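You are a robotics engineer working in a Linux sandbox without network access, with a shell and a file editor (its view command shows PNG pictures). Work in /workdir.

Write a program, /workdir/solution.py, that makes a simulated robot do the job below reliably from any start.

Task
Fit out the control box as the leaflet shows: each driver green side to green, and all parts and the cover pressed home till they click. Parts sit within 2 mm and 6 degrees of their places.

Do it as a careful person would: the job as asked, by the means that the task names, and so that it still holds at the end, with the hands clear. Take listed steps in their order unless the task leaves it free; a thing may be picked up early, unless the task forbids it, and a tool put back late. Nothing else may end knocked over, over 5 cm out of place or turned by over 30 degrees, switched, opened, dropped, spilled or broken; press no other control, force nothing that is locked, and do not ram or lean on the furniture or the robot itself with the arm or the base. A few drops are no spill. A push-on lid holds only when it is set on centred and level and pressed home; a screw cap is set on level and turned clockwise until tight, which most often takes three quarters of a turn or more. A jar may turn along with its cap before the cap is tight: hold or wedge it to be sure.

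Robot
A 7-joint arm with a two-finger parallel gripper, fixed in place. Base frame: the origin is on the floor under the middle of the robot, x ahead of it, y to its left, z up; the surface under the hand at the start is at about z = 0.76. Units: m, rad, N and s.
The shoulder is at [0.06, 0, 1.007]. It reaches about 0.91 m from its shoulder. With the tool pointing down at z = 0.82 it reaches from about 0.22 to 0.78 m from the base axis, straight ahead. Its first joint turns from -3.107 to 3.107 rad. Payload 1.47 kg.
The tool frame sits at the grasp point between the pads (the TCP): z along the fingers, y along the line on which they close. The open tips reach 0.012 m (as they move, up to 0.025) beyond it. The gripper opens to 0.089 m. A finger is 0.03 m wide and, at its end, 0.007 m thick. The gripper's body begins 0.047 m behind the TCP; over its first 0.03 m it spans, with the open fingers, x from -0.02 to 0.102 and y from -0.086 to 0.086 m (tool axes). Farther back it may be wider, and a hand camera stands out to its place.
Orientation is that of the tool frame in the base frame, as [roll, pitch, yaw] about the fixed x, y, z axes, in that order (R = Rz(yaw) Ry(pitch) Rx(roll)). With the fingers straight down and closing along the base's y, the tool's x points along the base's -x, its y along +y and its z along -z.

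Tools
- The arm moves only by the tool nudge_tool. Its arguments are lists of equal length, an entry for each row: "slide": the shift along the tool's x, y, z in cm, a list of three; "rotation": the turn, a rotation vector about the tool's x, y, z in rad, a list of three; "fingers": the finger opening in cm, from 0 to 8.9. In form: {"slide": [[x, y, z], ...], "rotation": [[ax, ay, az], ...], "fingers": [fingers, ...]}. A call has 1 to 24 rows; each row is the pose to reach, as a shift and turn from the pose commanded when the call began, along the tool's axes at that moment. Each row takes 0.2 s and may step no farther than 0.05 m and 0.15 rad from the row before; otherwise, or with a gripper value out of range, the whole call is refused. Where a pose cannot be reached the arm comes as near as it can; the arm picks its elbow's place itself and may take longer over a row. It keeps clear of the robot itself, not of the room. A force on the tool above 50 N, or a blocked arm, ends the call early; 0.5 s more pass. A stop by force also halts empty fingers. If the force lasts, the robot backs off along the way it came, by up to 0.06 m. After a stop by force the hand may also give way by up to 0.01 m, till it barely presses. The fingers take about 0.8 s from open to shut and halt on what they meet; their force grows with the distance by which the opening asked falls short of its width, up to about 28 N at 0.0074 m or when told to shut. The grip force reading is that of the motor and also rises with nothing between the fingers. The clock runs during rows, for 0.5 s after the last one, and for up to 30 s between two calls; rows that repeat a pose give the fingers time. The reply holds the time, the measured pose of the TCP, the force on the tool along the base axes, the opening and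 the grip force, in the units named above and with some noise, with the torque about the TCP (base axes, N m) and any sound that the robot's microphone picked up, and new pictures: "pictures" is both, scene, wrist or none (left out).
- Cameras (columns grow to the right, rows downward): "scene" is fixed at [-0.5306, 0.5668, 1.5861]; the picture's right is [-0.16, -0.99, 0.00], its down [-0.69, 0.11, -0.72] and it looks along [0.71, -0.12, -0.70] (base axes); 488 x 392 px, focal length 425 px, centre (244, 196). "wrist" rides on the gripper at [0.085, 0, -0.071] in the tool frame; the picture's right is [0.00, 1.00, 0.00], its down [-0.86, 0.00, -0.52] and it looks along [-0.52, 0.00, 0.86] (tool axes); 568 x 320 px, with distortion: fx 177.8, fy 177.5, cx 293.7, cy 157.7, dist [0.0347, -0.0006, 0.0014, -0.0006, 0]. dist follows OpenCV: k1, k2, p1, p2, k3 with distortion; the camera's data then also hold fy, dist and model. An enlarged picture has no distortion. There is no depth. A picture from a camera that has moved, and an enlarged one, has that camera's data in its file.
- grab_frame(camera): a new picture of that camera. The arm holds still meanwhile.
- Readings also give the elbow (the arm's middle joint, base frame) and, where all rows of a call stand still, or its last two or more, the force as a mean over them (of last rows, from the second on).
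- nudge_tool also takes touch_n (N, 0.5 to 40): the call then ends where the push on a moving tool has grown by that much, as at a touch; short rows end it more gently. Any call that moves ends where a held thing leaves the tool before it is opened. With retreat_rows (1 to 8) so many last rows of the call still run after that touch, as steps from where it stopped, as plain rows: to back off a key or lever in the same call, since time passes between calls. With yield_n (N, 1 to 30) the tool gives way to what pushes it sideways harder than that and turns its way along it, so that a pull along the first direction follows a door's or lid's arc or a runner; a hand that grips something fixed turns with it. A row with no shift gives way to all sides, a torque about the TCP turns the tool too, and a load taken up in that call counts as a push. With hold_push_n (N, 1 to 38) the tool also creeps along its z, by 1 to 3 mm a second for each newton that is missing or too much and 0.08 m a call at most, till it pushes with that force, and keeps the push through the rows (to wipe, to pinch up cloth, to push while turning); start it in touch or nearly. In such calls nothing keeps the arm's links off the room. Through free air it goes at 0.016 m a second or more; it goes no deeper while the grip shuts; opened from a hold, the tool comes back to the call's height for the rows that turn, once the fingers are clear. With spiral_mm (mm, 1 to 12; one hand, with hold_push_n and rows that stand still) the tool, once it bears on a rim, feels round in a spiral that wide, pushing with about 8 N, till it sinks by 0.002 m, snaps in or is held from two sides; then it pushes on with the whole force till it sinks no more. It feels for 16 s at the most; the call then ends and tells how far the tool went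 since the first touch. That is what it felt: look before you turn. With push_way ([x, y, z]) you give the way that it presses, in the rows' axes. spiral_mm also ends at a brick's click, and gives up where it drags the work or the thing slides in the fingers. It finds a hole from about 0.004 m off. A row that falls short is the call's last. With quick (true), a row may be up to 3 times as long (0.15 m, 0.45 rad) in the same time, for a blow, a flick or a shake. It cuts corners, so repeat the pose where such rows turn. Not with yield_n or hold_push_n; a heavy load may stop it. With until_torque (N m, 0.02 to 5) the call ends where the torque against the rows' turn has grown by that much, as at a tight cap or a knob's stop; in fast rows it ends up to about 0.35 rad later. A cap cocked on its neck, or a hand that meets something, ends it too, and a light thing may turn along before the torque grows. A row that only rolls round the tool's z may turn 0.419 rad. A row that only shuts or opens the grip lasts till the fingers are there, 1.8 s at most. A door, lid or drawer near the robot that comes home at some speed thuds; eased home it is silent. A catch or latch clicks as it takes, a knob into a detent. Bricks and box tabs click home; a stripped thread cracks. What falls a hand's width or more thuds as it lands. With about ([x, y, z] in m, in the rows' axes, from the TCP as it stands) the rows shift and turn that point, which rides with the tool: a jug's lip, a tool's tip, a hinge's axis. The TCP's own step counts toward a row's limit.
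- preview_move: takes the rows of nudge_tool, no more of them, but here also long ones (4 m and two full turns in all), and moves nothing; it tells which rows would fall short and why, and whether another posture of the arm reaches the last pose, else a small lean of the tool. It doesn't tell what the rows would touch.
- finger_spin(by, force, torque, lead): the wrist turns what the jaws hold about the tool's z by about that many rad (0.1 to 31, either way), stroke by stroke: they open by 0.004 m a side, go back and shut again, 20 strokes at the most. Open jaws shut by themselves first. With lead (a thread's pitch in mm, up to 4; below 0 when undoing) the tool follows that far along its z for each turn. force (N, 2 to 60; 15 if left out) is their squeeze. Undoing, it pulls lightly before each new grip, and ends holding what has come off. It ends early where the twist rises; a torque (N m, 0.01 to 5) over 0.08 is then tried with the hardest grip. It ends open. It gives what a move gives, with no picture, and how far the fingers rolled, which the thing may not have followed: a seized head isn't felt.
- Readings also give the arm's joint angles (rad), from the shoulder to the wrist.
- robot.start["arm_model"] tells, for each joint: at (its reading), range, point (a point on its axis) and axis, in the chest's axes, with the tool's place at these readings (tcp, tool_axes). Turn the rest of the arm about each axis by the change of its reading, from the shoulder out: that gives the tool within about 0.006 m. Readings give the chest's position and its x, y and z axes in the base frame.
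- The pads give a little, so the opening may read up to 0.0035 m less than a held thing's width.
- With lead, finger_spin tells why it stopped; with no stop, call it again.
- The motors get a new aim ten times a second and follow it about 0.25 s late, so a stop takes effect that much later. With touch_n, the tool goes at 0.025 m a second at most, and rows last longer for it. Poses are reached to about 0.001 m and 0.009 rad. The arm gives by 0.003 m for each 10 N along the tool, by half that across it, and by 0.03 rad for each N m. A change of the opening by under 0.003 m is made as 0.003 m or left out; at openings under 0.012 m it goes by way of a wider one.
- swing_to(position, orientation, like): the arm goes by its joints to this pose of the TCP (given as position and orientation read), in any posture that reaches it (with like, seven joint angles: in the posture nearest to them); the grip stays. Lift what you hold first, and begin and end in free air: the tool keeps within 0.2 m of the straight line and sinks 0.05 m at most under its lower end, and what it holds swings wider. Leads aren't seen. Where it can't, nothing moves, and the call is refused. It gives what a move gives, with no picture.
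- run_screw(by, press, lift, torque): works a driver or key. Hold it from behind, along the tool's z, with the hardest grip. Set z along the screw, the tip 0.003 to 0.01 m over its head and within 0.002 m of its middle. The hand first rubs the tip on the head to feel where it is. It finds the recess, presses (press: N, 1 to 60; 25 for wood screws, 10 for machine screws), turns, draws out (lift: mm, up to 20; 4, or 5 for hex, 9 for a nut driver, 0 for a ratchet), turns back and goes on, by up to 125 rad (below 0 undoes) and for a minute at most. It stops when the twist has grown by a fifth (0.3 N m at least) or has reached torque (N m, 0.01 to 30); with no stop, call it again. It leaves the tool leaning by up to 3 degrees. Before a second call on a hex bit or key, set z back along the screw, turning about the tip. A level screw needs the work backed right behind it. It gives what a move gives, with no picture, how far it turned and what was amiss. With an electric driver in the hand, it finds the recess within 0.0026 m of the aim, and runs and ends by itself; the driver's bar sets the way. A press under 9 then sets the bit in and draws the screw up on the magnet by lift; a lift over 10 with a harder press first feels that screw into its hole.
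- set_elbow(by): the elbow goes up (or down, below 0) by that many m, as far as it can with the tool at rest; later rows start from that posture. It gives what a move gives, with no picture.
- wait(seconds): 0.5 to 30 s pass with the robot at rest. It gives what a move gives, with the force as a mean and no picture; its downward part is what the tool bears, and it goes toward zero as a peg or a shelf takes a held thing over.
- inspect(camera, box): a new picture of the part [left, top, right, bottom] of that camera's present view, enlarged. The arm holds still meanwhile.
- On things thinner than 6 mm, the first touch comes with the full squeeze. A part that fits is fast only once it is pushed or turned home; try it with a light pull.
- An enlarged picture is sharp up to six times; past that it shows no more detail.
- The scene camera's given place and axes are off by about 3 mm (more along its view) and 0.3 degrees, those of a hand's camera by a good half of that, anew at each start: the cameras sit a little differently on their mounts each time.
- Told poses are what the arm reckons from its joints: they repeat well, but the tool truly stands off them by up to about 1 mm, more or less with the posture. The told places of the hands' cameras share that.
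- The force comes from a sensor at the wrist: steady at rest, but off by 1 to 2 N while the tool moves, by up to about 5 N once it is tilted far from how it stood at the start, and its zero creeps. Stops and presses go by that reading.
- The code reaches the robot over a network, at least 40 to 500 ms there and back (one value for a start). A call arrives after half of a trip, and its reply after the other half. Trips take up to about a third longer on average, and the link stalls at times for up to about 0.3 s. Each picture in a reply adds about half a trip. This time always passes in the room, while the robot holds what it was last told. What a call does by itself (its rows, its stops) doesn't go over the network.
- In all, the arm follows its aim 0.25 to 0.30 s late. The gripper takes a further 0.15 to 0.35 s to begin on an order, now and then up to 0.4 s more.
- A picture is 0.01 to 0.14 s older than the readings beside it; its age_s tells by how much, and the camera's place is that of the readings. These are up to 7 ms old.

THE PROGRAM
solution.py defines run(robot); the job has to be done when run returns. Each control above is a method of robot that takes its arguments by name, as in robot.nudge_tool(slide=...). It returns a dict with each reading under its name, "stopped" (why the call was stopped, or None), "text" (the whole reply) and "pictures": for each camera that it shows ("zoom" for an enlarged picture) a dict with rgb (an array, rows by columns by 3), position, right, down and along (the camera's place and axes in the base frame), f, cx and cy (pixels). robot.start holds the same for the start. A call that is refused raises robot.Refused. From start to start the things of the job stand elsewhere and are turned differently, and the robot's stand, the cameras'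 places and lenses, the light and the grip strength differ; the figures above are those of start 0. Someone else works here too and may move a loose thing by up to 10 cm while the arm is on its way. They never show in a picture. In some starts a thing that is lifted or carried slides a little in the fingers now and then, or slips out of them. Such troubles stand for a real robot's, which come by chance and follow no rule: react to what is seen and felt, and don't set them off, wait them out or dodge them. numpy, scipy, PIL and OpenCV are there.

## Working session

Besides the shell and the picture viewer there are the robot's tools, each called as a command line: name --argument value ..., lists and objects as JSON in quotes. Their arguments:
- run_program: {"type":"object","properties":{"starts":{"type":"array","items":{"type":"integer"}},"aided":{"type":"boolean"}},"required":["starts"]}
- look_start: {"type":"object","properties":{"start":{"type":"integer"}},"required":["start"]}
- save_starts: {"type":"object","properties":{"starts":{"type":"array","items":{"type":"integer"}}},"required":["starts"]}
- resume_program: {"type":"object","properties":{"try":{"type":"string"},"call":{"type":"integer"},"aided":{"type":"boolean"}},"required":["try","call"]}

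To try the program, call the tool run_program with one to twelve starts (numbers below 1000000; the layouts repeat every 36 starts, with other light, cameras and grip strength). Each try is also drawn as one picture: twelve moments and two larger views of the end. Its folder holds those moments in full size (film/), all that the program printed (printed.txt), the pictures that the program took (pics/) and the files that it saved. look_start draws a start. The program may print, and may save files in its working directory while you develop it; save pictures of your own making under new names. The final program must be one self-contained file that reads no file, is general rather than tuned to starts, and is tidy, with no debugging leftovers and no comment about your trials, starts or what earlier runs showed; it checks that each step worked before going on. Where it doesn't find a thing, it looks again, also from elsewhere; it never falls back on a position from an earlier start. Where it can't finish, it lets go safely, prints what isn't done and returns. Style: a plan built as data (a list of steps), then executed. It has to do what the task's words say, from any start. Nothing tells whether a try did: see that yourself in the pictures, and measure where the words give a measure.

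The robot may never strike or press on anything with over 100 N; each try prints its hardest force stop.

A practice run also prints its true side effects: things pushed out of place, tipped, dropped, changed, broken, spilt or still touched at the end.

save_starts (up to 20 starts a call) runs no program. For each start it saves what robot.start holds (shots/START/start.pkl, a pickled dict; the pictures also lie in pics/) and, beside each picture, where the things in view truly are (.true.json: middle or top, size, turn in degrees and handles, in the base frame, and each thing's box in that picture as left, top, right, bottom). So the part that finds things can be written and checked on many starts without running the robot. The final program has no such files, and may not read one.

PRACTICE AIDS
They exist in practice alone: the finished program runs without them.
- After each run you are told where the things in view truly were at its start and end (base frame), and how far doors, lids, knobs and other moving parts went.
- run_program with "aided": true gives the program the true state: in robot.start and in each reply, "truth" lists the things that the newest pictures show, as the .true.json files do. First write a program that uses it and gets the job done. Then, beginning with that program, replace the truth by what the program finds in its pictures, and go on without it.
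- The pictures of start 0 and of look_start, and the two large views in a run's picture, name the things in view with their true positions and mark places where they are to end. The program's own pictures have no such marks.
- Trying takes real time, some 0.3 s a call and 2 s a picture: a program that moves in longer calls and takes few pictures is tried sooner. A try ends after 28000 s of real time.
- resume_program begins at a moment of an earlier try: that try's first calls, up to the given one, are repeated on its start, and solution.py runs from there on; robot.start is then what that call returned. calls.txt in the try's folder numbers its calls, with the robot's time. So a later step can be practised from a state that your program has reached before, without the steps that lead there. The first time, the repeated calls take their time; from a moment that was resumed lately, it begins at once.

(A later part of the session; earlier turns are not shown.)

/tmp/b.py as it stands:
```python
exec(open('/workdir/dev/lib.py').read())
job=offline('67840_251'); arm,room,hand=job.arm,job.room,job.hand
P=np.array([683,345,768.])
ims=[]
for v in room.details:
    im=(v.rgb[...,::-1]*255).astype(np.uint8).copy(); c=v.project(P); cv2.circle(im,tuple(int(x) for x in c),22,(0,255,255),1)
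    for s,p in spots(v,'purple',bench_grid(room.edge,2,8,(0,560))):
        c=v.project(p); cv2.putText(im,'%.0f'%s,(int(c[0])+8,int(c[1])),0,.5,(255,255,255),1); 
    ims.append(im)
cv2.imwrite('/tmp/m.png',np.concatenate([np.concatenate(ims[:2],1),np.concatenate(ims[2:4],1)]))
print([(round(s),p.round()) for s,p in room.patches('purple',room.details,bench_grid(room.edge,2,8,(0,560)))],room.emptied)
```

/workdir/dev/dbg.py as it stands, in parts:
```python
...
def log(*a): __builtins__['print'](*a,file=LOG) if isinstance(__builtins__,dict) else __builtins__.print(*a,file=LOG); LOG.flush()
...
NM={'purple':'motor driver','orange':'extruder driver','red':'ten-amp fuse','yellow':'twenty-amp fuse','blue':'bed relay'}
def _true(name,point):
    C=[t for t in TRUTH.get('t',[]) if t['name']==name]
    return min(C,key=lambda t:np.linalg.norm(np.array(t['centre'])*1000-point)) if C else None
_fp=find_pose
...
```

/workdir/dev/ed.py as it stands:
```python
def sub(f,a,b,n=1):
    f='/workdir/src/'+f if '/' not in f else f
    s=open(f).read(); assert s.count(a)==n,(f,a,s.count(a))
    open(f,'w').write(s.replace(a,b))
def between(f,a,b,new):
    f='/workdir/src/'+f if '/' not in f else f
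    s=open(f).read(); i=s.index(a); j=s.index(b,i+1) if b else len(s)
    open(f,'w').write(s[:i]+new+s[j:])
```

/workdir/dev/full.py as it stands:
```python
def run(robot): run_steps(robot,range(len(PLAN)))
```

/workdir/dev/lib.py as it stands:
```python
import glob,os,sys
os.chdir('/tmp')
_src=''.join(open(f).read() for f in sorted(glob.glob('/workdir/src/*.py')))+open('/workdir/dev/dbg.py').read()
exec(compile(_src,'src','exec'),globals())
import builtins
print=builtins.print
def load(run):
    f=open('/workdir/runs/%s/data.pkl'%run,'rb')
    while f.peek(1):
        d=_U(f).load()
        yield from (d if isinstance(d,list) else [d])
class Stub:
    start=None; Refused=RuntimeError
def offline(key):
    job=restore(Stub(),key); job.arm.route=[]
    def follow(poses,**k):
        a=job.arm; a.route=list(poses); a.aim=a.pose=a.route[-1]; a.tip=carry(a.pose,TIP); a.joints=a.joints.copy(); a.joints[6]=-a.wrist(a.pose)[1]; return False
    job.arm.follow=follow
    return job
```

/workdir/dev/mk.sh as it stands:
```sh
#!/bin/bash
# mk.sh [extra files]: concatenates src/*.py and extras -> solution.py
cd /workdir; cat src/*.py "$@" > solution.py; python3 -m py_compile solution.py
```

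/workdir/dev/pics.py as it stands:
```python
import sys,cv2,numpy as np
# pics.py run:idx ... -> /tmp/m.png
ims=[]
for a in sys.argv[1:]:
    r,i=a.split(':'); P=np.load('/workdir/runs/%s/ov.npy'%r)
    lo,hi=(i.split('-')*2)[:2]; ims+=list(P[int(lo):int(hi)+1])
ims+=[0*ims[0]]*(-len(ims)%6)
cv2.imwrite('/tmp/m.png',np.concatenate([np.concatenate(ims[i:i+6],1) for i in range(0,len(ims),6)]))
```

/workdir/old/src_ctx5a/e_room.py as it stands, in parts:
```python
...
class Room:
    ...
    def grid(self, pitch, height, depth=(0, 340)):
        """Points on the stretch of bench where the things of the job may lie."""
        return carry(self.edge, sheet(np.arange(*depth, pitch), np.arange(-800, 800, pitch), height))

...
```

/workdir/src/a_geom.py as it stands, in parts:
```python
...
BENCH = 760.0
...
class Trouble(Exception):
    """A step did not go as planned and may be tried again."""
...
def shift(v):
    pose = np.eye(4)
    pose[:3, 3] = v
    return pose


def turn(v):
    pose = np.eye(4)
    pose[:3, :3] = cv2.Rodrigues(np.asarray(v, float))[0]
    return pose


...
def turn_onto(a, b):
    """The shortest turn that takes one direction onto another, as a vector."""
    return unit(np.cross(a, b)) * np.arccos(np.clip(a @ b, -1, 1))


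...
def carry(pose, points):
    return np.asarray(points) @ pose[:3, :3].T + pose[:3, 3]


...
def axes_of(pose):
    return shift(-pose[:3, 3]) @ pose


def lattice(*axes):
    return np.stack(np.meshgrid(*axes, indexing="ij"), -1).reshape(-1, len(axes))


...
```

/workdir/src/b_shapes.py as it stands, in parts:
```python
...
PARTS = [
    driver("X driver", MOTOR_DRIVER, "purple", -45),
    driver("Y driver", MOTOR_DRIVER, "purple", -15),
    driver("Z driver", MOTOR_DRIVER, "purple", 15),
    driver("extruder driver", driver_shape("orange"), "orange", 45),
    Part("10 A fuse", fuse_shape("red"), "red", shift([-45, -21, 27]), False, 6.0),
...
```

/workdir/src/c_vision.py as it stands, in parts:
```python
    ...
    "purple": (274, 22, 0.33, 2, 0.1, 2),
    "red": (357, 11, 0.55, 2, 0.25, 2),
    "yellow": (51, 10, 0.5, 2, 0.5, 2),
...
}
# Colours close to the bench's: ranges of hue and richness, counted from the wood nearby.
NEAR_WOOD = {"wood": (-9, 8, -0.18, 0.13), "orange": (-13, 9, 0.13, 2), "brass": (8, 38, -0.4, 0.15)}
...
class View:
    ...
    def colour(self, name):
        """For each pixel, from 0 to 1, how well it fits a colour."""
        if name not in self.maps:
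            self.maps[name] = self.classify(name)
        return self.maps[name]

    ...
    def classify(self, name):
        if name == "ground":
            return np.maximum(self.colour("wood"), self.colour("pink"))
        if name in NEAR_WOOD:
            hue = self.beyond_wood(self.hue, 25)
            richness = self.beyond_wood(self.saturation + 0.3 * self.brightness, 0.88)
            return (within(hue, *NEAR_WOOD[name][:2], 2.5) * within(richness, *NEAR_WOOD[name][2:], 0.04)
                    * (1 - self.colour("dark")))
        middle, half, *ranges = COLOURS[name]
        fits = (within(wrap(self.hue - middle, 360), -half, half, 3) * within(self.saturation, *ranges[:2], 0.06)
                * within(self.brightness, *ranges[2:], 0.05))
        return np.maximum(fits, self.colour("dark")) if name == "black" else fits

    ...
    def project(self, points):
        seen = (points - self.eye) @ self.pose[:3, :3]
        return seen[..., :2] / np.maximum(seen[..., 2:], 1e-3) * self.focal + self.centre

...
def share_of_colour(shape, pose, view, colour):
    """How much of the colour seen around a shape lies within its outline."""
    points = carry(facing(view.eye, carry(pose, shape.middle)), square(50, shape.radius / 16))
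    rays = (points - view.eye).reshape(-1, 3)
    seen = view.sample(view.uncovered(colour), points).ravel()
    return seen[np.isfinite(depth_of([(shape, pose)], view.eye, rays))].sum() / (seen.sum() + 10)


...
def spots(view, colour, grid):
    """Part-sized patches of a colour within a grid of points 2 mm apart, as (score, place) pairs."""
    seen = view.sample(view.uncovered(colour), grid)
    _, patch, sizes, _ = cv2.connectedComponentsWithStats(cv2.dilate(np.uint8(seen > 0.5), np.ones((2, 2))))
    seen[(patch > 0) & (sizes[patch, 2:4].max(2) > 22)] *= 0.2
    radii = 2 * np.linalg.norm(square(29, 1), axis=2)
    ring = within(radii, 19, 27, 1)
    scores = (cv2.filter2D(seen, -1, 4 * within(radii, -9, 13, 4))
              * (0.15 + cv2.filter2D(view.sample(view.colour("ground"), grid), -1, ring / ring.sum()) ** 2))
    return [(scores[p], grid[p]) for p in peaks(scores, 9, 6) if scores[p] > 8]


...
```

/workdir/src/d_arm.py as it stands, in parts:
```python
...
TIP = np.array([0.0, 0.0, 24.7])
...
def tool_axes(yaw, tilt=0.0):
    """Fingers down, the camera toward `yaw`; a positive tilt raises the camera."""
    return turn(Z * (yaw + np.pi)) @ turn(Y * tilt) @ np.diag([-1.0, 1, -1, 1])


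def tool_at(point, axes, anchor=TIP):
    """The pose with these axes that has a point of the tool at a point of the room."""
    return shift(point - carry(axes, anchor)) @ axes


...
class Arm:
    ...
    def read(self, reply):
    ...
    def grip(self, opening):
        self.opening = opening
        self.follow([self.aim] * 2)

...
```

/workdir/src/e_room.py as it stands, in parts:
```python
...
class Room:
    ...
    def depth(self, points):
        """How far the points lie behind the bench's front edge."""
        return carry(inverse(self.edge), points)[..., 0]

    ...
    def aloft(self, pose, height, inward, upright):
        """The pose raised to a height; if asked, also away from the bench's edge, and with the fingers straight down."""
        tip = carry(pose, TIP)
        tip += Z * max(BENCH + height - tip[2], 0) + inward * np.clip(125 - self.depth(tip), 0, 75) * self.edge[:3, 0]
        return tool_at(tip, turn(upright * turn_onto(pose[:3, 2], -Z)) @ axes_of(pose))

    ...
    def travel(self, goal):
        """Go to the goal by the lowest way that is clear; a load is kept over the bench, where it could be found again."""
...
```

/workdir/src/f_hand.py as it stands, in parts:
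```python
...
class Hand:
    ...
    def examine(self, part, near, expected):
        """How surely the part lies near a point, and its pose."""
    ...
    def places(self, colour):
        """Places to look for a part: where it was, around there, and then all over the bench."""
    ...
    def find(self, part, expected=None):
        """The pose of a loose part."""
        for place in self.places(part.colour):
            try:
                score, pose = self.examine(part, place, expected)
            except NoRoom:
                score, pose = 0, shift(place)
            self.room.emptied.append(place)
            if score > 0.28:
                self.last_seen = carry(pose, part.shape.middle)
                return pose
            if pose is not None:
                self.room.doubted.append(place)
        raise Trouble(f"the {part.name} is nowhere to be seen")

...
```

View /tmp/m.png

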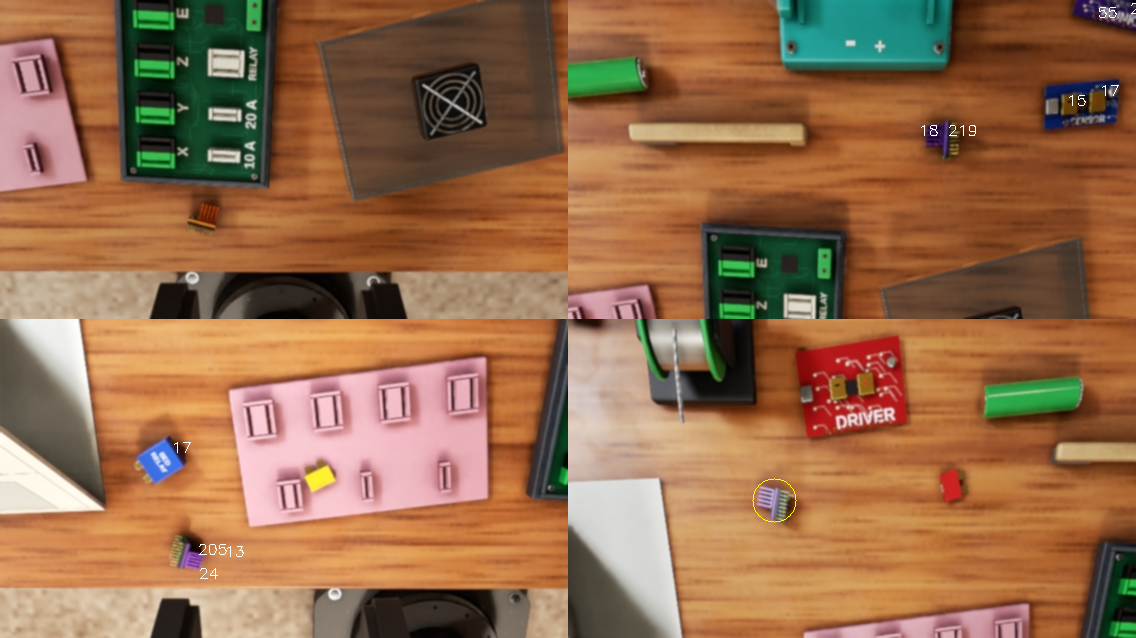

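```bash
cd /workdir; cat >> /tmp/b.py <<'E'
v=room.details[3]; c=v.project(P).astype(int); s=(slice(c[1]-10,c[1]+11,3),slice(c[0]-18,c[0]+8,2))
print(v.hue[s].round().astype(int)); print(v.saturation[s]); print(v.brightness[s])
E
python3 /tmp/b.py; ls runs | tail -40 | tr '\n' ' '; ls ck | wc -l; du -sh ck runs
```

```text
[(219, array([712., -62., 768.])), (55, array([ 780., -156.,  768.])), (23, array([ 782., -176.,  768.])), (18, array([712., -42., 768.])), (17, array([ 736., -164.,  768.])), (15, array([ 730., -142.,  768.])), (205, array([472., 360., 768.])), (24, array([452., 360., 768.])), (17, array([548., 374., 768.])), (13, array([470., 340., 768.]))] [array([712., -62., 768.]), array([ 500.17, -421.4 ,  767.64]), array([ 515.88, -420.47,  771.37]), array([472., 360., 768.]), array([ 500.35, -421.68,  770.2 ]), array([ 516.16, -419.94,  771.74]), array([ 517.86, -419.3 ,  771.64]), array([ 515.93, -419.73,  768.  ]), array([ 515.41, -419.75,  768.  ])]
[[ 22   7 330 311 298 289 281 281 287 278 265 273  26]
 [ 20   2 329 302 284 276 269 272 273 267 262 258  70]
 [ 20  -1 322 296 282 276 275 275 271 267 263 255  54]
 [ 19 355 320 298 281 277 276 272 269 265 263 260  58]
 [ 15 346 315 291 279 274 272 270 268 263 262 251  57]
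 [ 14 351 328 307 290 280 277 277 270 263 257 313  62]
 [ 21  19  18  15   9 358 343 312 272 263 258  42  67]]
[[0.51 0.33 0.24 0.21 0.23 0.22 0.2  0.2  0.17 0.19 0.2  0.15 0.13]
 [0.51 0.32 0.24 0.18 0.17 0.17 0.16 0.2  0.19 0.22 0.2  0.12 0.02]
 [0.49 0.26 0.19 0.15 0.17 0.19 0.24 0.27 0.2  0.22 0.18 0.09 0.03]
 [0.48 0.23 0.2  0.19 0.26 0.26 0.25 0.22 0.21 0.23 0.19 0.05 0.04]
 [0.45 0.28 0.25 0.24 0.22 0.2  0.18 0.18 0.22 0.2  0.16 0.04 0.04]
 [0.46 0.3  0.25 0.19 0.16 0.19 0.2  0.19 0.21 0.21 0.13 0.01 0.09]
 [0.59 0.57 0.54 0.51 0.45 0.38 0.33 0.24 0.23 0.2  0.1  0.05 0.11]]
[[0.73 0.72 0.68 0.57 0.51 0.55 0.63 0.73 0.8  0.67 0.77 0.55 0.51]
 [0.71 0.67 0.62 0.62 0.71 0.78 0.79 0.76 0.8  0.74 0.75 0.53 0.41]
 [0.73 0.75 0.79 0.77 0.76 0.66 0.58 0.56 0.78 0.72 0.68 0.48 0.39]
 [0.72 0.81 0.77 0.63 0.53 0.49 0.56 0.71 0.81 0.77 0.61 0.48 0.57]
 [0.69 0.68 0.58 0.55 0.6  0.69 0.78 0.82 0.74 0.78 0.56 0.43 0.52]
 [0.68 0.7  0.71 0.74 0.77 0.75 0.66 0.73 0.73 0.73 0.52 0.37 0.4 ]
 [0.66 0.63 0.59 0.53 0.48 0.44 0.45 0.5  0.67 0.67 0.48 0.36 0.48]]
011_start2 012_start2 013_start2 014_start2 015_start2 016_start2 017_start1 017_start2 017_start3 018_start2 019_start1 019_start2 019_start3 020_start1 020_start10 021_start1 021_start3 022_start0 022_start10 022_start2 022_start4 023_start10 023_start2 024_start2 024_start3 025_start10 025_start2 025_start3 026_start10 026_start2 026_start4 026_start5 027_start4 027_start6 027_start7 027_start8 028_start11 028_start6 028_start8 028_start9 108
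1.3G	ck
2.9G	runs
```

```bash
cd /workdir; cat > dev/reg.py <<'E'
# reg.py run...: re-run find_pose on stored looks; compare with stored result
exec(open('/workdir/dev/lib.py').read())
names={id(p.shape):p for p in PARTS}
col=sys.argv[1]
for run in sys.argv[2:]:
    out=[]
    for d in load(run):
        if d['kind']!='pose': continue
        part=names[id(d['shape'])]
        if col!='all' and part.colour!=col: continue
        def rate(r):
            TRUTH['t']=d['truth']; mid=carry(r[1],part.shape.middle); t=_true(NM[part.colour],mid)
            e=np.linalg.norm(mid-np.array(t['centre'])*1000) if t else 999
            return r[0]*(0.4+0.6*max(share_of_colour(part.shape,r[1],v,part.colour) for v in d['views'])),e
        r=_fp(d['shape'],d['views'],d['near'],d['things'],d['expected'])
        out.append('%.2f/%.0f'%rate(r))
    print(run,' '.join(out))
E
(python3 dev/reg.py purple 028_start11 028_start9 > /tmp/r0.txt) ; cat > /tmp/e.py <<'E'
exec(open('/workdir/dev/ed.py').read())
sub('c_vision.py','''    "red": (357''','''    "lilac": (276, 18, 0.16, 2, 0.55, 2),
    "red": (357''')
sub('c_vision.py','''# Colours close to''','''# What else a colour may look like, in deep shade or in glare.
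GUISES = {"black": "dark", "purple": "lilac"}
# Colours close to''')
sub('c_vision.py','''np.maximum(fits, self.colour("dark")) if name == "black" else fits''','''np.maximum(fits, self.colour(GUISES[name])) if name in GUISES else fits''')
sub('c_vision.py','''    return [(scores[p], grid[p]) for p in peaks''','''    scores *= scores >= cv2.dilate(scores, np.ones((5, 5)))
    return [(scores[p], grid[p]) for p in peaks''')
between('f_hand.py','''        for place in self.places(part.colour):''','''        raise Trouble(f"the {part.name} is nowhere''','''        for place in self.places(part.colour):
            self.room.emptied.append(place)
            with suppress(NoRoom):
                for sure in (0.28, 0.23):
                    self.room.doubted.append(place)
''')
E
sed -n 1,3p /tmp/r0.txt
```

```text
028_start11 0.39/1 0.47/1 0.53/1 0.40/2 0.50/1 0.53/1 0.37/2 0.31/1 0.31/1 0.10/332 0.04/293 0.07/352 0.05/149 0.10/347 0.29/1 0.53/1 0.55/1 0.31/2 0.28/1 0.44/1 0.46/2 0.39/1 0.30/2
028_start9 0.56/0 0.54/1 0.33/1 0.38/0 0.55/1 0.35/1 0.52/1 0.49/4 0.46/1 0.54/1 0.33/0 0.33/1 0.34/1
```

```bash
cd /workdir; python3 - <<'E'
s=open('/tmp/e.py').read(); s=s[:s.index("between('f_hand.py'")]
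s+='''between('f_hand.py',"""        for place in self.places(part.colour):""","""        raise Trouble(f"the {part.name} is nowhere""","""        for place in self.places(part.colour):
            self.room.emptied.append(place)
            for sure in (0.28, 0.23):
                try:
                    score, pose = self.examine(part, place, expected)
                except NoRoom:
                    score, pose = 0, shift(place)
                if score > sure:
                    self.last_seen = carry(pose, part.shape.middle)
                    return pose
                if pose is not None:
                    self.room.doubted.append(place)
                if score < 0.17:
                    break
""")
sub('f_hand.py',"""        if room.carried and arm.width > 1.5:
""","""        if room.carried:
            arm.grip(arm.opening)
            arm.grip(arm.opening)
        if room.carried and arm.width > 1.5:
""")
between('e_room.py',"    def aloft","    def route",\'\'\'    def aloft(self, pose, height, leeway, upright):
        """The pose raised to a height and shifted toward a lane well behind the edge; if asked, with the fingers down."""
        tip = carry(pose, TIP)
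        tip += Z * max(BENCH + height - tip[2], 0) + np.clip(125 - self.depth(tip), *leeway) * self.edge[:3, 0]
        return tool_at(tip, turn(upright * turn_onto(pose[:3, 2], -Z)) @ axes_of(pose))

\'\'\')
between('e_room.py',"        ways = product(","                way, climb",\'\'\'        leeways = {(0, 0): 0, (0, 75): -1.5, (-80, 75): -1.2, (-160, 75): -1} if far and self.carried else {(0, 0): 0}
        ways = product((0,) if self.carried else (0, 120), (0.5, 0, 1), leeways, {0, hazard > 0.3})
        least = np.inf
        for cost, (back, early, leeway, upright) in sorted(
                (0.02 * w[0] + 0.3 * (w[1] != 0.5) + leeways[w[2]] - hazard * w[3], w) for w in ways):
            if cost < least - 0.2:
                ends = [self.aloft(pose, height, leeway, upright) for pose in (arm.aim, goal)]
\'\'\')
sub('e_room.py',"lifts[levels].mean() / 50","lifts[levels].mean() / (20 if self.carried else 50)")
'''
open('/tmp/e.py','w').write(s)
E
python3 /tmp/e.py; python3 dev/reg.py purple 028_start11 028_start9 & python3 /tmp/b.py | head -1 | cut -c1-400; wait
cat > /tmp/a3.py <<'E'
exec(open('/workdir/dev/lib.py').read())
import re
for run,step,tip,cam in (('028_start6','Y',(640,179,775.),-.1),('028_start8','extruder',(758,-8,775.),-.5),('028_start9','bed',(708,17,775.),.5),('028_start6','Z',(530,369,787.),-1.8),('028_start6','X',(455,247,775.),1.9),('028_start11','X',(710,-72,777.),-1.9)):
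    t=open('/workdir/runs/%s/log.txt'%run).read(); key=re.search(r'fit the %s.*\n== ck (\S+)'%step,t).group(1)
    job=offline(key); arm,room,hand=job.arm,job.room,job.hand
    arm.untangle=lambda:None; room.sink=lambda g: None
    room.carried=PARTS[0].shape; room.load=lattice([-8,8],[-10,10],[10,28]); arm.width=20
    for yaw in (.3,.3+np.pi):
        arm.follow([tool_at(np.array(tip),tool_axes(cam))]); t0=time.process_time(); room.travel(tool_at(hand.stage[:3,3]+17*Z,tool_axes(yaw)))
        R=np.array([carry(p,TIP)-[0,0,760] for p in arm.route]); print(run,step,'cpu %.2f'%(time.process_time()-t0),R[::2,2].round().astype(int),R[R[:,2].argmax()].round())
E
python3 /tmp/a3.py
```

```text
[(219, array([712., -62., 768.])), (55, array([ 780., -156.,  768.])), (17, array([ 736., -164.,  768.])), (15, array([ 730., -142.,  768.])), (207, array([472., 360., 768.])), (18, array([548., 374., 768.])), (106, array([682., 346., 768.]))] [array([712., -62., 768.]), array([ 500.17, -421.4 ,  767.64]), array([ 515.88, -420.47,  771.37]), array([472., 360., 768.]), array([ 500.35, -421.68,  770
028_start11 0.39/1 0.47/1 0.53/1 0.40/2 0.50/1 0.53/1 0.37/2 0.31/1 0.31/1 0.10/332 0.04/293 0.07/352 0.05/149 0.11/347 0.31/1 0.53/1 0.55/1 0.31/2 0.29/1 0.44/1 0.46/2 0.39/1 0.30/2
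028_start9 0.56/0 0.54/1 0.33/1 0.38/0 0.55/1 0.35/1 0.52/1 0.49/4 0.46/1 0.54/1 0.33/0 0.33/1 0.34/1
028_start6 Y cpu 0.07 [25 46 66 76 76 76 76 76 76 76 76 76 76 76 76] [560. 179.  76.]
028_start6 Y cpu 0.08 [25 46 66 76 76 76 76 76 76 76 76 76 76 76 76 76] [560. 179.  76.]
028_start8 extruder cpu 0.05 [25 46 66 76 76 76 76 76 76 76 76 76] [678.  -8.  76.]
028_start8 extruder cpu 0.06 [25 46 66 76 76 76 76 76 76 76 76 76 76] [678.  -8.  76.]
028_start9 bed cpu 0.20 [25 46 66 76 76 76 76 76 76 76 76 76] [617.  17.  76.]
028_start9 bed cpu 0.33 [25 46 66 76 76 76 76 76 76 76 76 76 76 76 76 76 76] [617.  17.  76.]
028_start6 Z cpu 0.28 [43 76 76 76 76 76 76 76 76 76 76 76 76 76 76 76 76] [517. 369.  76.]
028_start6 Z cpu 0.27 [43 76 76 76 76 76 76 76 76 76 76 76 76 76 76 76] [517. 369.  76.]
028_start6 X cpu 0.19 [30 61 76 76 76 76 76 76 76 76 76 76 76 76 76] [455. 247.  76.]
028_start6 X cpu 0.32 [30 61 76 76 76 76 76 76 76 76 76 76 76 76 76 76 76 76 76 76 76 76] [455. 247.  76.]
028_start11 X cpu 0.21 [29 52 76 76 76 76 76 76 76 76 76 76] [630. -72.  76.]
028_start11 X cpu 0.15 [29 52 76 76 76 76 76 76 76 76] [630. -72.  76.]
```

```bash
cd /workdir; bash dev/mk.sh dev/dbg.py dev/full.py; rm -rf runs/00* runs/01* ; find ck -mmin +200 -delete
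```

```text
(no output)
```

run_program --starts '[12,13,14,15]' --aided true

```text
start 12: the program ran to its end; ended at 2904 s after 1564 calls; force stops 0; side effects: none; picture: runs/029_start12/film.png
truly, at the start (base frame, m): control box middle [0.608, -0.053, 0.774], turned 90.0 degrees; motor driver middle [0.693, 0.135, 0.767], turned -170.0 degrees; motor driver middle [0.506, 0.132, 0.767], turned -3.0 degrees; motor driver middle [0.583, 0.111, 0.772], turned -32.0 degrees; extruder driver middle [0.642, 0.048, 0.77], turned -98.0 degrees; ten-amp fuse middle [0.7, -0.009, 0.762], turned -8.0 degrees; twenty-amp fuse middle [0.486, 0.033, 0.762], turned 99.0 degrees; bed relay middle [0.52, -0.113, 0.768], turned -67.0 degrees; fan cover middle [0.586, -0.29, 0.789], turned -41.0 degrees; antistatic holder middle [0.592, 0.14, 0.766], turned -90.0 degrees
truly, at the end (base frame, m): control box middle [0.607, -0.053, 0.774], turned 90.0 degrees; motor driver middle [0.582, -0.098, 0.793], turned 90.0 degrees; motor driver middle [0.582, -0.038, 0.793], turned 90.0 degrees; motor driver middle [0.582, -0.068, 0.793], turned 90.0 degrees; extruder driver middle [0.582, -0.008, 0.793], turned 90.0 degrees; twenty-amp fuse middle [0.486, 0.033, 0.762], turned 99.0 degrees; bed relay middle [0.52, -0.113, 0.768], turned -67.0 degrees; fan cover middle [0.586, -0.29, 0.789], turned -41.0 degrees; soldering station power switch middle [0.81, 0.296, 0.819], turned to -12.0 degrees (shut -12.0, open 12.0); solder reel middle [0.766, 0.241, 0.796], turned -92.0 degrees; driver board middle [0.755, 0.14, 0.764], turned -82.0 degrees; plywood tag middle [0.845, 0.13, 0.762], turned -96.0 degrees; soldering station heat dial middle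 [0.806, 0.334, 0.788], turned to 0.0 degrees (shut 0.0, open 180.0); soldering station middle [0.874, 0.34, 0.805], turned -90.0 degrees; drill charging dock middle [0.985, 0.145, 0.772], turned -90.0 degrees; lithium cell middle [0.748, 0.019, 0.769], turned -85.0 degrees
truly, parts that move: test cradle clamp turns from 0 (shut) to 105 (open) degrees: 105 at the start, 98.4 to 105 on the way, 105 at the end; heat gun trigger slides from 0 (shut) to 8 (open) mm: -0 at the start, -0 to -0 on the way, -0 at the end; bench power supply volts dial turns from 0 (shut) to 270 (open) degrees: 0 at the start, 0 to 0 on the way, 0 at the end; soldering station power switch turns from -12 (shut) to 12 (open) degrees: -12 at the start, -12 to -12 on the way, -12 at the end; soldering station heat dial turns from 0 (shut) to 180 (open) degrees: 0 at the start, 0 to 0 on the way, 0 at the end; cell charger test button slides from 0 (shut) to 3 (open) mm: -0 at the start, -0 to -0 on the way, -0 at the end; bench power supply power switch turns from -12 (shut) to 12 (open) degrees: -12 at the start, -12 to -12 on the way, -12 at the end; reflow hot plate start button slides from 0 (shut) to 3 (open) mm: -0 at the start, -0 to -0 on the way, -0 at the end

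start 13: the program ran to its end; ended at 1570 s after 700 calls; force stops 0; side effects: none; picture: runs/029_start13/film.png
truly, at the start (base frame, m): control box middle [0.607, -0.06, 0.774], turned -90.0 degrees; motor driver middle [0.767, -0.045, 0.767], turned 63.0 degrees; motor driver middle [0.52, 0.033, 0.767], turned 40.0 degrees; motor driver middle [0.519, 0.111, 0.767], turned 17.0 degrees; extruder driver middle [0.493, 0.218, 0.767], turned 78.0 degrees; ten-amp fuse middle [0.703, 0.144, 0.762], turned 38.0 degrees; twenty-amp fuse middle [0.586, -0.194, 0.762], turned 175.0 degrees; bed relay middle [0.494, -0.04, 0.768], turned 123.0 degrees; fan cover middle [0.558, -0.325, 0.789], turned -21.0 degrees
truly, at the end (base frame, m): control box middle [0.607, -0.06, 0.774], turned -90.0 degrees; motor driver middle [0.632, -0.075, 0.793], turned -90.0 degrees; motor driver middle [0.632, -0.015, 0.792], turned -90.0 degrees; motor driver middle [0.632, -0.045, 0.792], turned -90.0 degrees; extruder driver middle [0.632, -0.105, 0.793], turned -90.0 degrees; ten-amp fuse middle [0.586, -0.015, 0.79], turned -91.0 degrees; bed relay middle [0.586, -0.076, 0.797], turned 90.0 degrees; fan cover middle [0.607, -0.06, 0.806], turned 90.0 degrees; flux brush middle [0.715, -0.06, 0.769], turned -90.0 degrees; test cradle clamp middle [0.808, -0.089, 0.847], turned to 105.0 degrees (shut 0.0, open 105.0); lithium cell middle [0.748, 0.019, 0.769], turned -85.0 degrees; antistatic holder middle [0.592, 0.14, 0.766], turned -90.0 degrees; lithium cell middle [0.811, 0.009, 0.769], turned -85.0 degrees; test cradle middle [0.805, -0.156, 0.776], turned -97.0 degrees; driver board middle [0.755, 0.14, 0.764], turned -82.0 degrees; black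 test lead middle [0.864, -0.099, 0.775]
truly, parts that move: test cradle clamp turns from 0 (shut) to 105 (open) degrees: 105 at the start, 104.5 to 105 on the way, 105 at the end; soldering station power switch turns from -12 (shut) to 12 (open) degrees: -12 at the start, -12 to -12 on the way, -12 at the end; reflow hot plate power switch turns from -12 (shut) to 12 (open) degrees: -12 at the start, -12 to -12 on the way, -12 at the end; bench power supply volts dial turns from 0 (shut) to 270 (open) degrees: 0 at the start, 0 to 0 on the way, 0 at the end; soldering station heat dial turns from 0 (shut) to 180 (open) degrees: 0 at the start, 0 to 0 on the way, 0 at the end

start 14: the program ran to its end; ended at 1098 s after 605 calls; force stops 0; side effects: none; picture: runs/029_start14/film.png
truly, at the start (base frame, m): control box middle [0.67, 0.004, 0.774], turned -90.0 degrees; motor driver middle [0.526, 0.038, 0.767], turned 149.0 degrees; motor driver middle [0.736, 0.173, 0.767], turned 131.0 degrees; motor driver middle [0.534, 0.13, 0.767], turned -138.0 degrees; extruder driver middle [0.619, -0.126, 0.767], turned -105.0 degrees; ten-amp fuse middle [0.576, -0.018, 0.762], turned 31.0 degrees; twenty-amp fuse middle [0.551, 0.247, 0.762], turned -136.0 degrees; bed relay middle [0.535, 0.201, 0.768], turned -171.0 degrees; fan cover middle [0.625, -0.244, 0.789], turned -106.0 degrees; flux brush middle [0.765, -0.01, 0.769], turned -90.0 degrees; test cradle clamp middle [0.85, -0.043, 0.847], turned to 105.0 degrees (shut 0.0, open 105.0); antistatic holder middle [0.642, 0.19, 0.766], turned -90.0 degrees; lithium cell middle [0.798, 0.069, 0.769], turned -85.0 degrees; test cradle middle [0.855, -0.11, 0.776], turned -90.0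 degrees; sensor board middle [0.785, -0.26, 0.764], turned -85.0 degrees; lithium cell middle [0.861, 0.059, 0.769], turned -85.0 degrees
truly, at the end (base frame, m): control box middle [0.67, 0.004, 0.774], turned -90.0 degrees; motor driver middle [0.695, -0.011, 0.793], turned -90.0 degrees; motor driver middle [0.694, 0.049, 0.793], turned -90.0 degrees; motor driver middle [0.695, 0.019, 0.793], turned -90.0 degrees; extruder driver middle [0.695, -0.041, 0.794], turned -90.0 degrees; ten-amp fuse middle [0.648, 0.049, 0.79], turned -90.0 degrees; bed relay middle [0.649, -0.012, 0.797], turned 90.0 degrees; fan cover middle [0.67, 0.004, 0.806], turned -90.0 degrees; flux brush middle [0.765, -0.01, 0.769], turned -90.0 degrees; test cradle clamp middle [0.85, -0.043, 0.847], turned to 105.0 degrees (shut 0.0, open 105.0); lithium cell middle [0.798, 0.069, 0.769], turned -85.0 degrees; antistatic holder middle [0.642, 0.19, 0.766], turned -90.0 degrees; lithium cell middle [0.861, 0.059, 0.769], turned -85.0 degrees; test cradle middle [0.855, -0.11, 0.776], turned -90.0 degrees; driver board middle [0.805, 0.19, 0.764], turned -82.0 degrees; black test lead middle [0.912, -0.049, 0.775]
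truly, parts that move: test cradle clamp turns from 0 (shut) to 105 (open) degrees: 105 at the start, 105 to 105 on the way, 105 at the end; soldering station power switch turns from -12 (shut) to 12 (open) degrees: -12 at the start, -12 to -12 on the way, -12 at the end; soldering station heat dial turns from 0 (shut) to 180 (open) degrees: 0 at the start, 0 to 0 on the way, 0 at the end; heat gun trigger slides from 0 (shut) to 8 (open) mm: -0 at the start, -0 to -0 on the way, -0 at the end

start 15: the program ran to its end; ended at 1123 s after 588 calls; force stops 1, the hardest at 50 N; side effects: none; picture: runs/029_start15/film.png
truly, at the start (base frame, m): control box middle [0.607, -0.023, 0.774], turned 3.0 degrees; motor driver middle [0.675, 0.091, 0.767], turned -114.0 degrees; motor driver middle [0.578, 0.093, 0.767], turned -52.0 degrees; motor driver middle [0.614, 0.093, 0.767], turned 139.0 degrees; extruder driver middle [0.674, 0.238, 0.767], turned -57.0 degrees; ten-amp fuse middle [0.468, 0.032, 0.762], turned -104.0 degrees; twenty-amp fuse middle [0.702, 0.182, 0.762], turned 71.0 degrees; bed relay middle [0.5, 0.268, 0.768], turned 51.0 degrees; fan cover middle [0.576, -0.192, 0.789], turned 38.0 degrees
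truly, at the end (base frame, m): control box middle [0.606, -0.023, 0.774], turned 3.0 degrees; motor driver middle [0.59, 0.001, 0.793], turned 3.0 degrees; motor driver middle [0.62, 0.002, 0.793], turned 3.0 degrees; motor driver middle [0.56, -0.001, 0.793], turned 3.0 degrees; extruder driver middle [0.65, 0.004, 0.793], turned 3.0 degrees; ten-amp fuse middle [0.563, -0.047, 0.791], turned 3.0 degrees; twenty-amp fuse middle [0.591, -0.045, 0.79], turned 3.0 degrees; bed relay middle [0.624, -0.044, 0.797], turned 3.0 degrees; fan cover middle [0.606, -0.023, 0.806], turned 3.0 degrees; flux brush middle [0.715, 0.04, 0.769], turned -90.0 degrees; test cradle clamp middle [0.8, 0.007, 0.847], turned to 105.0 degrees (shut 0.0, open 105.0); test cradle middle [0.805, -0.06, 0.776], turned -90.0 degrees; lithium cell middle [0.748, 0.119, 0.769], turned -85.0 degrees; sensor board middle [0.735, -0.21, 0.764], turned -85.0 degrees; lithium cell middle [0.811, 0.109, 0.769], turned -85.0 degrees; black test lead middle [0.862, 0.001, 0.775]
truly, parts that move: test cradle clamp turns from 0 (shut) to 105 (open) degrees: 105 at the start, 105 to 105 on the way, 105 at the end; soldering station power switch turns from -12 (shut) to 12 (open) degrees: -12 at the start, -12 to -12 on the way, -12 at the end; reflow hot plate power switch turns from -12 (shut) to 12 (open) degrees: -12 at the start, -12 to -12 on the way, -12 at the end
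```

```bash
cd /workdir; bash dev/brief.sh 029
```

```text
#### 029_start12
    stage [ 502. -420.  760.] head 0.30 edge [440.   0. 760.] cover [ 584. -289.  760.] box [608. -53. 760.] mount [ 0.5 -1.  -0.7]
X driver [t=37 call 23]
Y driver [t=192 call 98]
Z driver [t=350 call 175]
extruder driver [t=510 call 252]
    sits False share 0.40 sup 0.12 [-1. -0.  1.] pic 27
    >>   the extruder driver is not home [t=676 call 331]
    examine [583.  -8. 792.] 0.19 [583.  -5. 792.] tilt 0 head 89 err 5.6,-3 pic 28
    examine [583.  -8. 792.] 0.13 [575. -20. 799.] tilt 113 head 91 err 10.7,110 pic 29
    examine [698. -11. 768.] 0.03 [709. -13. 771.] tilt 79 head 175 err 123.4,76 pic 30
    examine [742. 109. 768.] 0.06 [746. 158. 770.] tilt 82 head -160 err 229.4,79 pic 31
    examine [490.  24. 768.] 0.00   pic 31
    examine [738. 214. 768.] 0.02 [756. 224. 768.] tilt 102 head -102 err 286.5,99 pic 32
    examine [708. -92. 768.] 0.00   pic 32
    ...
#### 029_start13
    stage [ 506. -440.  760.] head 0.30 edge [444.   0. 760.] cover [ 556. -322.  760.] box [607. -60. 760.] mount [ 2.7 -0.  -1.4]
X driver [t=40 call 22]
Y driver [t=211 call 98]
    examine [520. 110. 768.] 0.39 [515. 110. 772.] tilt 103 head 16 err 4.2,1 WRONG pic 7
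Z driver [t=387 call 175]
    >>   something is in the way [t=411 call 184]
    stage [ 498. -449.  760.] head 0.28 edge [444.  -8. 760.] cover [ 556. -326.  760.] box [607. -60. 760.] mount [ 2.7 -0.1 -1.6]
    >>   something is in the way [t=482 call 218]
    stage [ 506. -460.  760.] head 0.30 edge [444.   0. 760.] cover [ 557. -326.  760.] box [607. -60. 760.] mount [ 2.5 -0.3 -1.3]
    >>   something is in the way [t=554 call 252]
    stage [ 506. -460.  760.] head 0.30 edge [444.   0. 760.] cover [ 557. -326.  760.] box [607. -60. 760.] mount [ 2.7 -0.  -1.4]
    carried up to 126 cpu 0.1
extruder driver [t=823 call 370]
10 A fuse [t=1008 call 447]
    STOP stopped in row 10: the held thing left the tool; the commanded pose is [] tip [676.  29. 835.] F [-0.7  0.2 -0.5] w 0.0
    >>   stopped in row 10: the held thing left the tool [t=1047 call 462]
    examine [678.  31. 768.] 0.00   pic 32
    early touch 19.5 [-0.6  0.2  0.3]
    >>   the fingers came down on something [t=1098 call 486]
20 A fuse [t=1239 call 550]
bed relay [t=1370 call 609]
    examine [496. -42. 768.] 0.35 [488. -32. 766.] tilt 91 head -58 err 2.4,1 pic 46
    held 0.52 d [ 1.7 -0.6 -2.2] [ 0.2  3.3 -0.1] pic 48
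put on the cover [t=1508 call 671]
    carried up to 114 cpu 0.0
    held 0.22 d [-1.2  0.1 -7.3] [ 0.3  1.3 -0.5] pic 53
    early touch 7.1 [-0.9  0.2  0.2]
    >> END cpu 117 rss 385 [(-1, -1), (-1, -1), (-1, -1)] [t=1570 call 700]
#### 029_start14
    UNTANGLE [-1.9  -0.83  1.32  1.85  0.8   1.55  2.44] -> [-0.11  0.1   0.01  1.4   0.    1.64  0.  ]
    stage [ 554. -440.  760.] head 0.30 edge [492.   0. 760.] cover [ 624. -248.  760.] box [671.   4. 760.] mount [0.5 0.7 1.6]
X driver [t=37 call 30]
    >>   the fingers don't hold it as they should [t=63 call 41]
    examine [738. 173. 767.] 0.00   pic 0
    examine [731. 250. 768.] 0.34 [735. 244. 768.] tilt 102 head 124 err 1.6,0 pic 1
Y driver [t=223 call 128]
Z driver [t=367 call 205]
extruder driver [t=516 call 282]
    examine [ 564. -441.  773.] 0.35 [ 567. -438.  766.] tilt 3 head 38 err 0.9,3 pic 24
    press (False, np.float64(4.2)) z0 793.1 0.5@4 0.9@6 1.3@8 1.6@10 2.2@13 2.5@15 4.5@16 4.6@18 4.6@22 4.6@25 4.7@27 4.7@31 4.7@33 4.7@37 4.7@39 4.7@41 side 3
10 A fuse [t=692 call 377]
20 A fuse [t=799 call 438]
    early touch 17.5 [-0.3  0.1 -0.4]
    >>   the fingers came down on something [t=821 call 449]
bed relay [t=932 call 510]
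    held 0.43 d [ 1.4 -0.5 -2.7] [ 0.2  3.1 -0.1] pic 44
    held 0.40 d [-0.5 -0.2  0.7] [ 0.  -5.1 -0. ] pic 45
put on the cover [t=1048 call 575]
    carried up to 114 cpu 0.0
    held 0.18 d [0.1 0.2 0.1] [ 0.  -0.5 -0.1] pic 49
    early touch 10.5 [-0.1  0.3 -0.8]
    >> END cpu 94 rss 385 [(-1, -1), (-1, -1), (-1, -1)] [t=1098 call 605]
#### 029_start15
    stage [ 502. -420.  760.] head 0.30 edge [440.   0. 760.] cover [ 597. -603.  760.] box [607. -24. 760.] mount [ 1.6 -0.5 -0. ]
X driver [t=34 call 23]
    examine [614.  94. 768.] 0.35 [619.  89. 768.] tilt 102 head 140 err 1.0,0 pic 0
    carried up to 126 cpu 0.1
    press (False, np.float64(0.2)) z0 793.8 0.0@4 0.0@8 0.1@11 0.0@16 0.1@18 0.2@23 side 3
Y driver [t=195 call 111]
    STOP stopped in row 3: the force on the tool passed its limit at 50 N (the  ['heard: snap'] tip [589.  -0. 788.] F [ 2.65  0.82 21.95] w 20.400000000000002
Z driver [t=349 call 190]
extruder driver [t=501 call 266]
    carried up to 130 cpu 0.4
10 A fuse [t=664 call 347]
20 A fuse [t=780 call 406]
bed relay [t=897 call 468]
    held 0.14 d [-0.3 -0.2 -0.4] [-0.  1.  0.] pic 45
put on the cover [t=1013 call 529]
    >>   the box or its cover is not where it was seen [t=1042 call 538]
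    stage [ 506. -420.  760.] head 0.30 edge [444.   0. 760.] cover [ 577. -193.  760.] box [606. -24. 760.] mount [ 1.4 -0.3 -0.5]
    carried up to 113 cpu 0.0
    held 0.14 d [-1.1 -0.2 -0.1] [0.2 0.2 0.1] pic 49
    held 0.17 d [-0.5  0.  -0.3] [ 0.1  0.  -0.1] pic 50
    >> END cpu 90 rss 383 [(-1, -1), (-1, -1), (-1, -1)] [t=1123 call 588]
```

```bash
cd /workdir; awk '/fit the extruder/,0' runs/029_start12/log.txt | cut -c1-170 | head -40; grep -c examine runs/029_start12/log.txt; grep "STOP\|>>" runs/029_start12/log.txt | tail -22 | cut -c1-150; echo; grep -h -A3 "press (False" runs/029_start14/log.txt runs/028_start8/log.txt | cut -c1-200; python3 dev/pics.py 029_start12:24-29 029_start14:25-30
```

```text
>> fit the extruder driver [t=510 call 252]
== ck 06321_252
  examine [638.  48. 768.] 0.43 [646.  52. 771.] tilt 113 head -148 err 1.3,-1 pic 21
   grasp 4.1 tip [644.  50. 771.] z [-0.28  0.3  -0.91] cam 0.7 open 30/20 cov 0.43 strain 0.1 risk 0.6 0.0
   gripped w 20.5 held [ 2.6 -0.  24.5]
   weight 0.11
  examine [ 497. -421.  768.] 0.53 [ 502. -420.  768.] tilt 102 head -163 err 0.5,0 pic 22
   gripped w 20.5 held [-6.5  0.  26.9]
  examine [ 511. -420.  772.] 0.49 [ 513. -420.  765.] tilt 0 head -6 err 0.2,0 pic 23
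   grasp -2.8 tip [ 513. -420.  766.] z [-0.  0. -1.] cam 3.0 open 30/20 cov 0.74 strain 0.5 risk 0.0 0.0
   gripped w 20.5 held [ 0.   0.  25.7]
   weight 0.17
   held 0.34 d [ 0.2  0.1 -0.3] [-0.3  0.2  0.4] pic 24
   box True 0.43 d [0.4 0.1 0.2] [-0. -0. -0.]
   box True 0.38 d [ 0.  -0.  -0.2] [-0. -0. -0.]
   held 0.24 d [ 0.2  0.1 -0.2] [ 0.2 -0.   0.2] pic 25
   held 0.26 d [ 0.3 -0.  -0.3] [-0.2  0.   0.2] pic 26
   rim d [-0.5  0.1  0.6]
   press (True, np.float64(5.7)) z0 793.9 0.8@6 1.2@7 1.5@10 1.7@15 1.8@18 2.0@21 3.1@24 3.8@26 6.5@25 side 2
   sits False share 0.40 sup 0.12 [-1. -0.  1.] pic 27
>>   the extruder driver is not home [t=676 call 331]
== ck 06321_333
  examine [583.  -8. 792.] 0.19 [583.  -5. 792.] tilt 0 head 89 err 5.6,-3 pic 28
  examine [583.  -8. 792.] 0.13 [575. -20. 799.] tilt 113 head 91 err 10.7,110 pic 29
  examine [698. -11. 768.] 0.03 [709. -13. 771.] tilt 79 head 175 err 123.4,76 pic 30
  examine [742. 109. 768.] 0.06 [746. 158. 770.] tilt 82 head -160 err 229.4,79 pic 31
   survey
  examine [490.  24. 768.] 0.00   pic 31
  examine [738. 214. 768.] 0.02 [756. 224. 768.] tilt 102 head -102 err 286.5,99 pic 32
   survey
  examine [708. -92. 768.] 0.00   pic 32
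  examine [ 718. -126.  768.] 0.00   pic 32
  examine [768. 174. 768.] 0.04 [752. 215. 776.] tilt 168 head -179 err 283.0,165 pic 33
  examine [ 878. -220.  768.] 0.00   pic 33
  examine [ 740. -326.  768.] 0.05 [ 732. -308.  768.] tilt 105 head -82 err 341.8,102 pic 34
  examine [808. 302. 768.] 0.03 [814. 291. 768.] tilt 102 head -150 err 373.7,99 pic 35
>>   the extruder driver is nowhere to be seen [t=898 call 450]
== ck 06321_452
  examine [ 752. -458.  768.] 0.00   pic 35
  examine [ 737. -325.  768.] 0.10 [ 732. -304.  771.] tilt 95 head -68 err 338.3,92 pic 36
144
>> bring the box within reach [t=37 call 23]
>> fit the X driver [t=37 call 23]
>> fit the Y driver [t=192 call 98]
>> fit the Z driver [t=350 call 175]
>> fit the extruder driver [t=510 call 252]
>>   the extruder driver is not home [t=676 call 331]
>>   the extruder driver is nowhere to be seen [t=898 call 450]
>>   the extruder driver is nowhere to be seen [t=1141 call 570]
>>   the extruder driver is nowhere to be seen [t=1327 call 669]
>>   the extruder driver is nowhere to be seen [t=1575 call 813]
>>   the extruder driver is nowhere to be seen [t=1750 call 909]
>>   the extruder driver is nowhere to be seen [t=1906 call 997]
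     STOP stopped in row 2: the held thing left the tool; the commanded pose is  [] tip [812. -85. 860.] F [ 1.   0.2 -0.9] w 31.6
>>   stopped in row 2: the held thing left the tool [t=1933 call 1009]
>>   the extruder driver is nowhere to be seen [t=2121 call 1126]
>>   the extruder driver is nowhere to be seen [t=2290 call 1220]
>>   the extruder driver is nowhere to be seen [t=2456 call 1314]
>>   something is in the way [t=2488 call 1328]
>>   the extruder driver is nowhere to be seen [t=2710 call 1466]
>>   the extruder driver is nowhere to be seen [t=2896 call 1562]
>> GAVE UP [t=2903 call 1564]
>> END cpu 278 rss 530 [(-1, -1), (-1, -1), (-1, -1)] [t=2903 call 1564]

   press (False, np.float64(4.2)) z0 793.1 0.5@4 0.9@6 1.3@8 1.6@10 2.2@13 2.5@15 4.5@16 4.6@18 4.6@22 4.6@25 4.7@27 4.7@31 4.7@33 4.7@37 4.7@39 4.7@41 side 3
   press (True, np.float64(0.5)) z0 805.8 0.0@2 0.0@6 0.5@8 side 1
   sits True share 0.82 sup 0.23 [-0. -0.  1.] pic 28
>> fit the 10 A fuse [t=692 call 377]
--
   press (False, np.float64(3.9)) z0 792.5 0.5@3 2.0@4 2.5@6 2.8@8 3.1@10 3.3@12 4.2@15 4.3@18 4.4@21 4.4@24 4.4@26 4.4@30 4.4@33 4.4@35 4.4@39 4.4@40 side 2
   press (True, np.float64(4.4)) z0 807.4 -0.2@4 -0.1@6 -0.1@9 0.5@11 1.0@14 4.2@13 side 1
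   sits True share 0.87 sup 0.32 [ 0. -1. -1.] pic 6
>> fit the Y driver [t=251 call 123]
```

View /tmp/m.png

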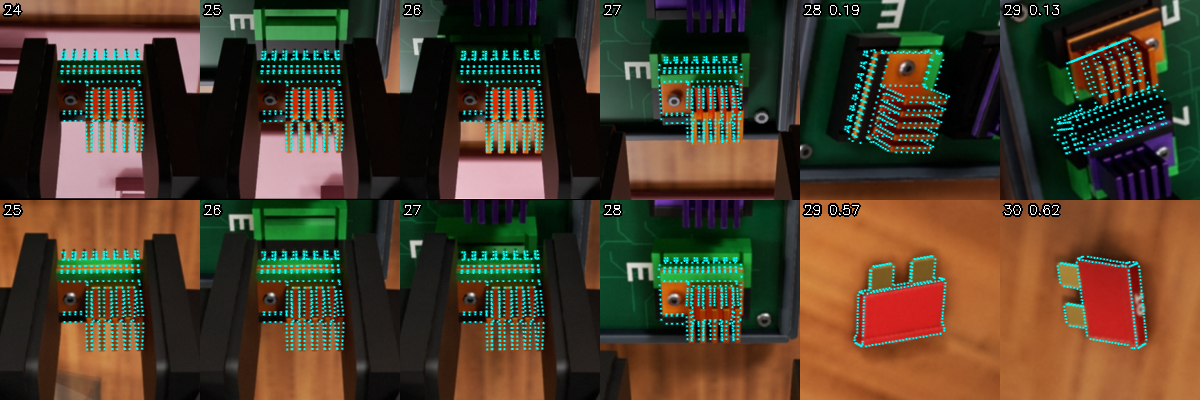

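```bash
cd /workdir; awk '/fit the Z/,/fit the extruder/' runs/029_start13/log.txt | cut -c1-170 | head -16; sed -n '176,186p' runs/029_start13/calls.txt | cut -c1-260; cat dev/show.py; ls runs/029_start13/pics | grep png | sed -n '1,16p;55,75p' | tr '\n' ' '
```

```text
>> fit the Z driver [t=387 call 175]
== ck 94609_175
  examine [766. -44. 768.] 0.42 [765. -50. 768.] tilt 102 head 62 err 0.4,0 pic 14
   grasp 1.2 tip [770. -41. 761.] z [ 0.  0. -1.] cam 1.1 open 30/20 cov 0.92 strain 1.9 risk 0.0 2.0
>>   something is in the way [t=411 call 184]
   survey
stage [ 498. -449.  760.] head 0.28 edge [444.  -8. 760.] cover [ 556. -326.  760.] box [607. -60. 760.] mount [ 2.7 -0.1 -1.6]
== ck 94609_208
  examine [767. -45. 767.] 0.36 [764. -50. 768.] tilt 102 head 61 err 0.2,0 pic 15
   grasp 4.0 tip [765. -56. 763.] z [-0.02 -0.15 -0.99] cam 1.4 open 36/26 cov 0.82 strain 2.0 risk 0.0 0.0
>>   something is in the way [t=482 call 218]
   survey
stage [ 506. -460.  760.] head 0.30 edge [444.   0. 760.] cover [ 557. -326.  760.] box [607. -60. 760.] mount [ 2.5 -0.3 -1.3]
== ck 94609_242
  examine [767. -45. 767.] 0.45 [765. -50. 768.] tilt 102 head 62 err 0.7,0 pic 16
   grasp 4.0 tip [767. -52. 763.] z [-0.02 -0.15 -0.99] cam 1.4 open 36/26 cov 0.75 strain 2.1 risk 0.0 0.0
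176 391.9 s nudge_tool
177 392.3 s inspect
178 393.0 s inspect
179 393.6 s inspect
180 397.4 s nudge_tool
181 397.8 s inspect
182 407.8 s nudge_tool
183 409.6 s nudge_tool
184 411.4 s nudge_tool
185 413.1 s nudge_tool
186 415.0 s nudge_tool
exec(open('/workdir/dev/lib.py').read())
# show.py run:k[:size] ... -> both views of the k-th pose record with all things drawn
for a in sys.argv[1:]:
    run,k,*size=a.split(':'); D=[d for d in load(run) if d['kind']=='pose']; d=D[int(k)]
    for v in d['views']: _overlay(v,[(d['shape'],d['result'][1])]+list(d['things']),carry(d['result'][1],d['shape'].middle),float(size[0]) if size else 90,out=400,label='%s %s/%d'%(run,k,len(D)))
PICS+=[0*PICS[0]]*(-len(PICS)%4)
cv2.imwrite('/tmp/m.png',np.concatenate([np.concatenate(PICS[i:i+4],1) for i in range(0,len(PICS),4)]))
000_scene.png 000_wrist.png 006_zoom.png 009_zoom.png 010_zoom.png 011_zoom.png 014_zoom.png 015_zoom.png 016_zoom.png 019_zoom.png 020_zoom.png 023_zoom.png 024_zoom.png 027_zoom.png 028_zoom.png 031_zoom.png 218_zoom.png 229_zoom.png 231_zoom.png 232_zoom.png 233_zoom.png 236_zoom.png 237_zoom.png 238_zoom.png 240_zoom.png 241_zoom.png 243_zoom.png 244_zoom.png 246_zoom.png 247_zoom.png 251_zoom.png 252_zoom.png 253_zoom.png 255_zoom.png 266_zoom.png 268_zoom.png 269_zoom.png 
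```

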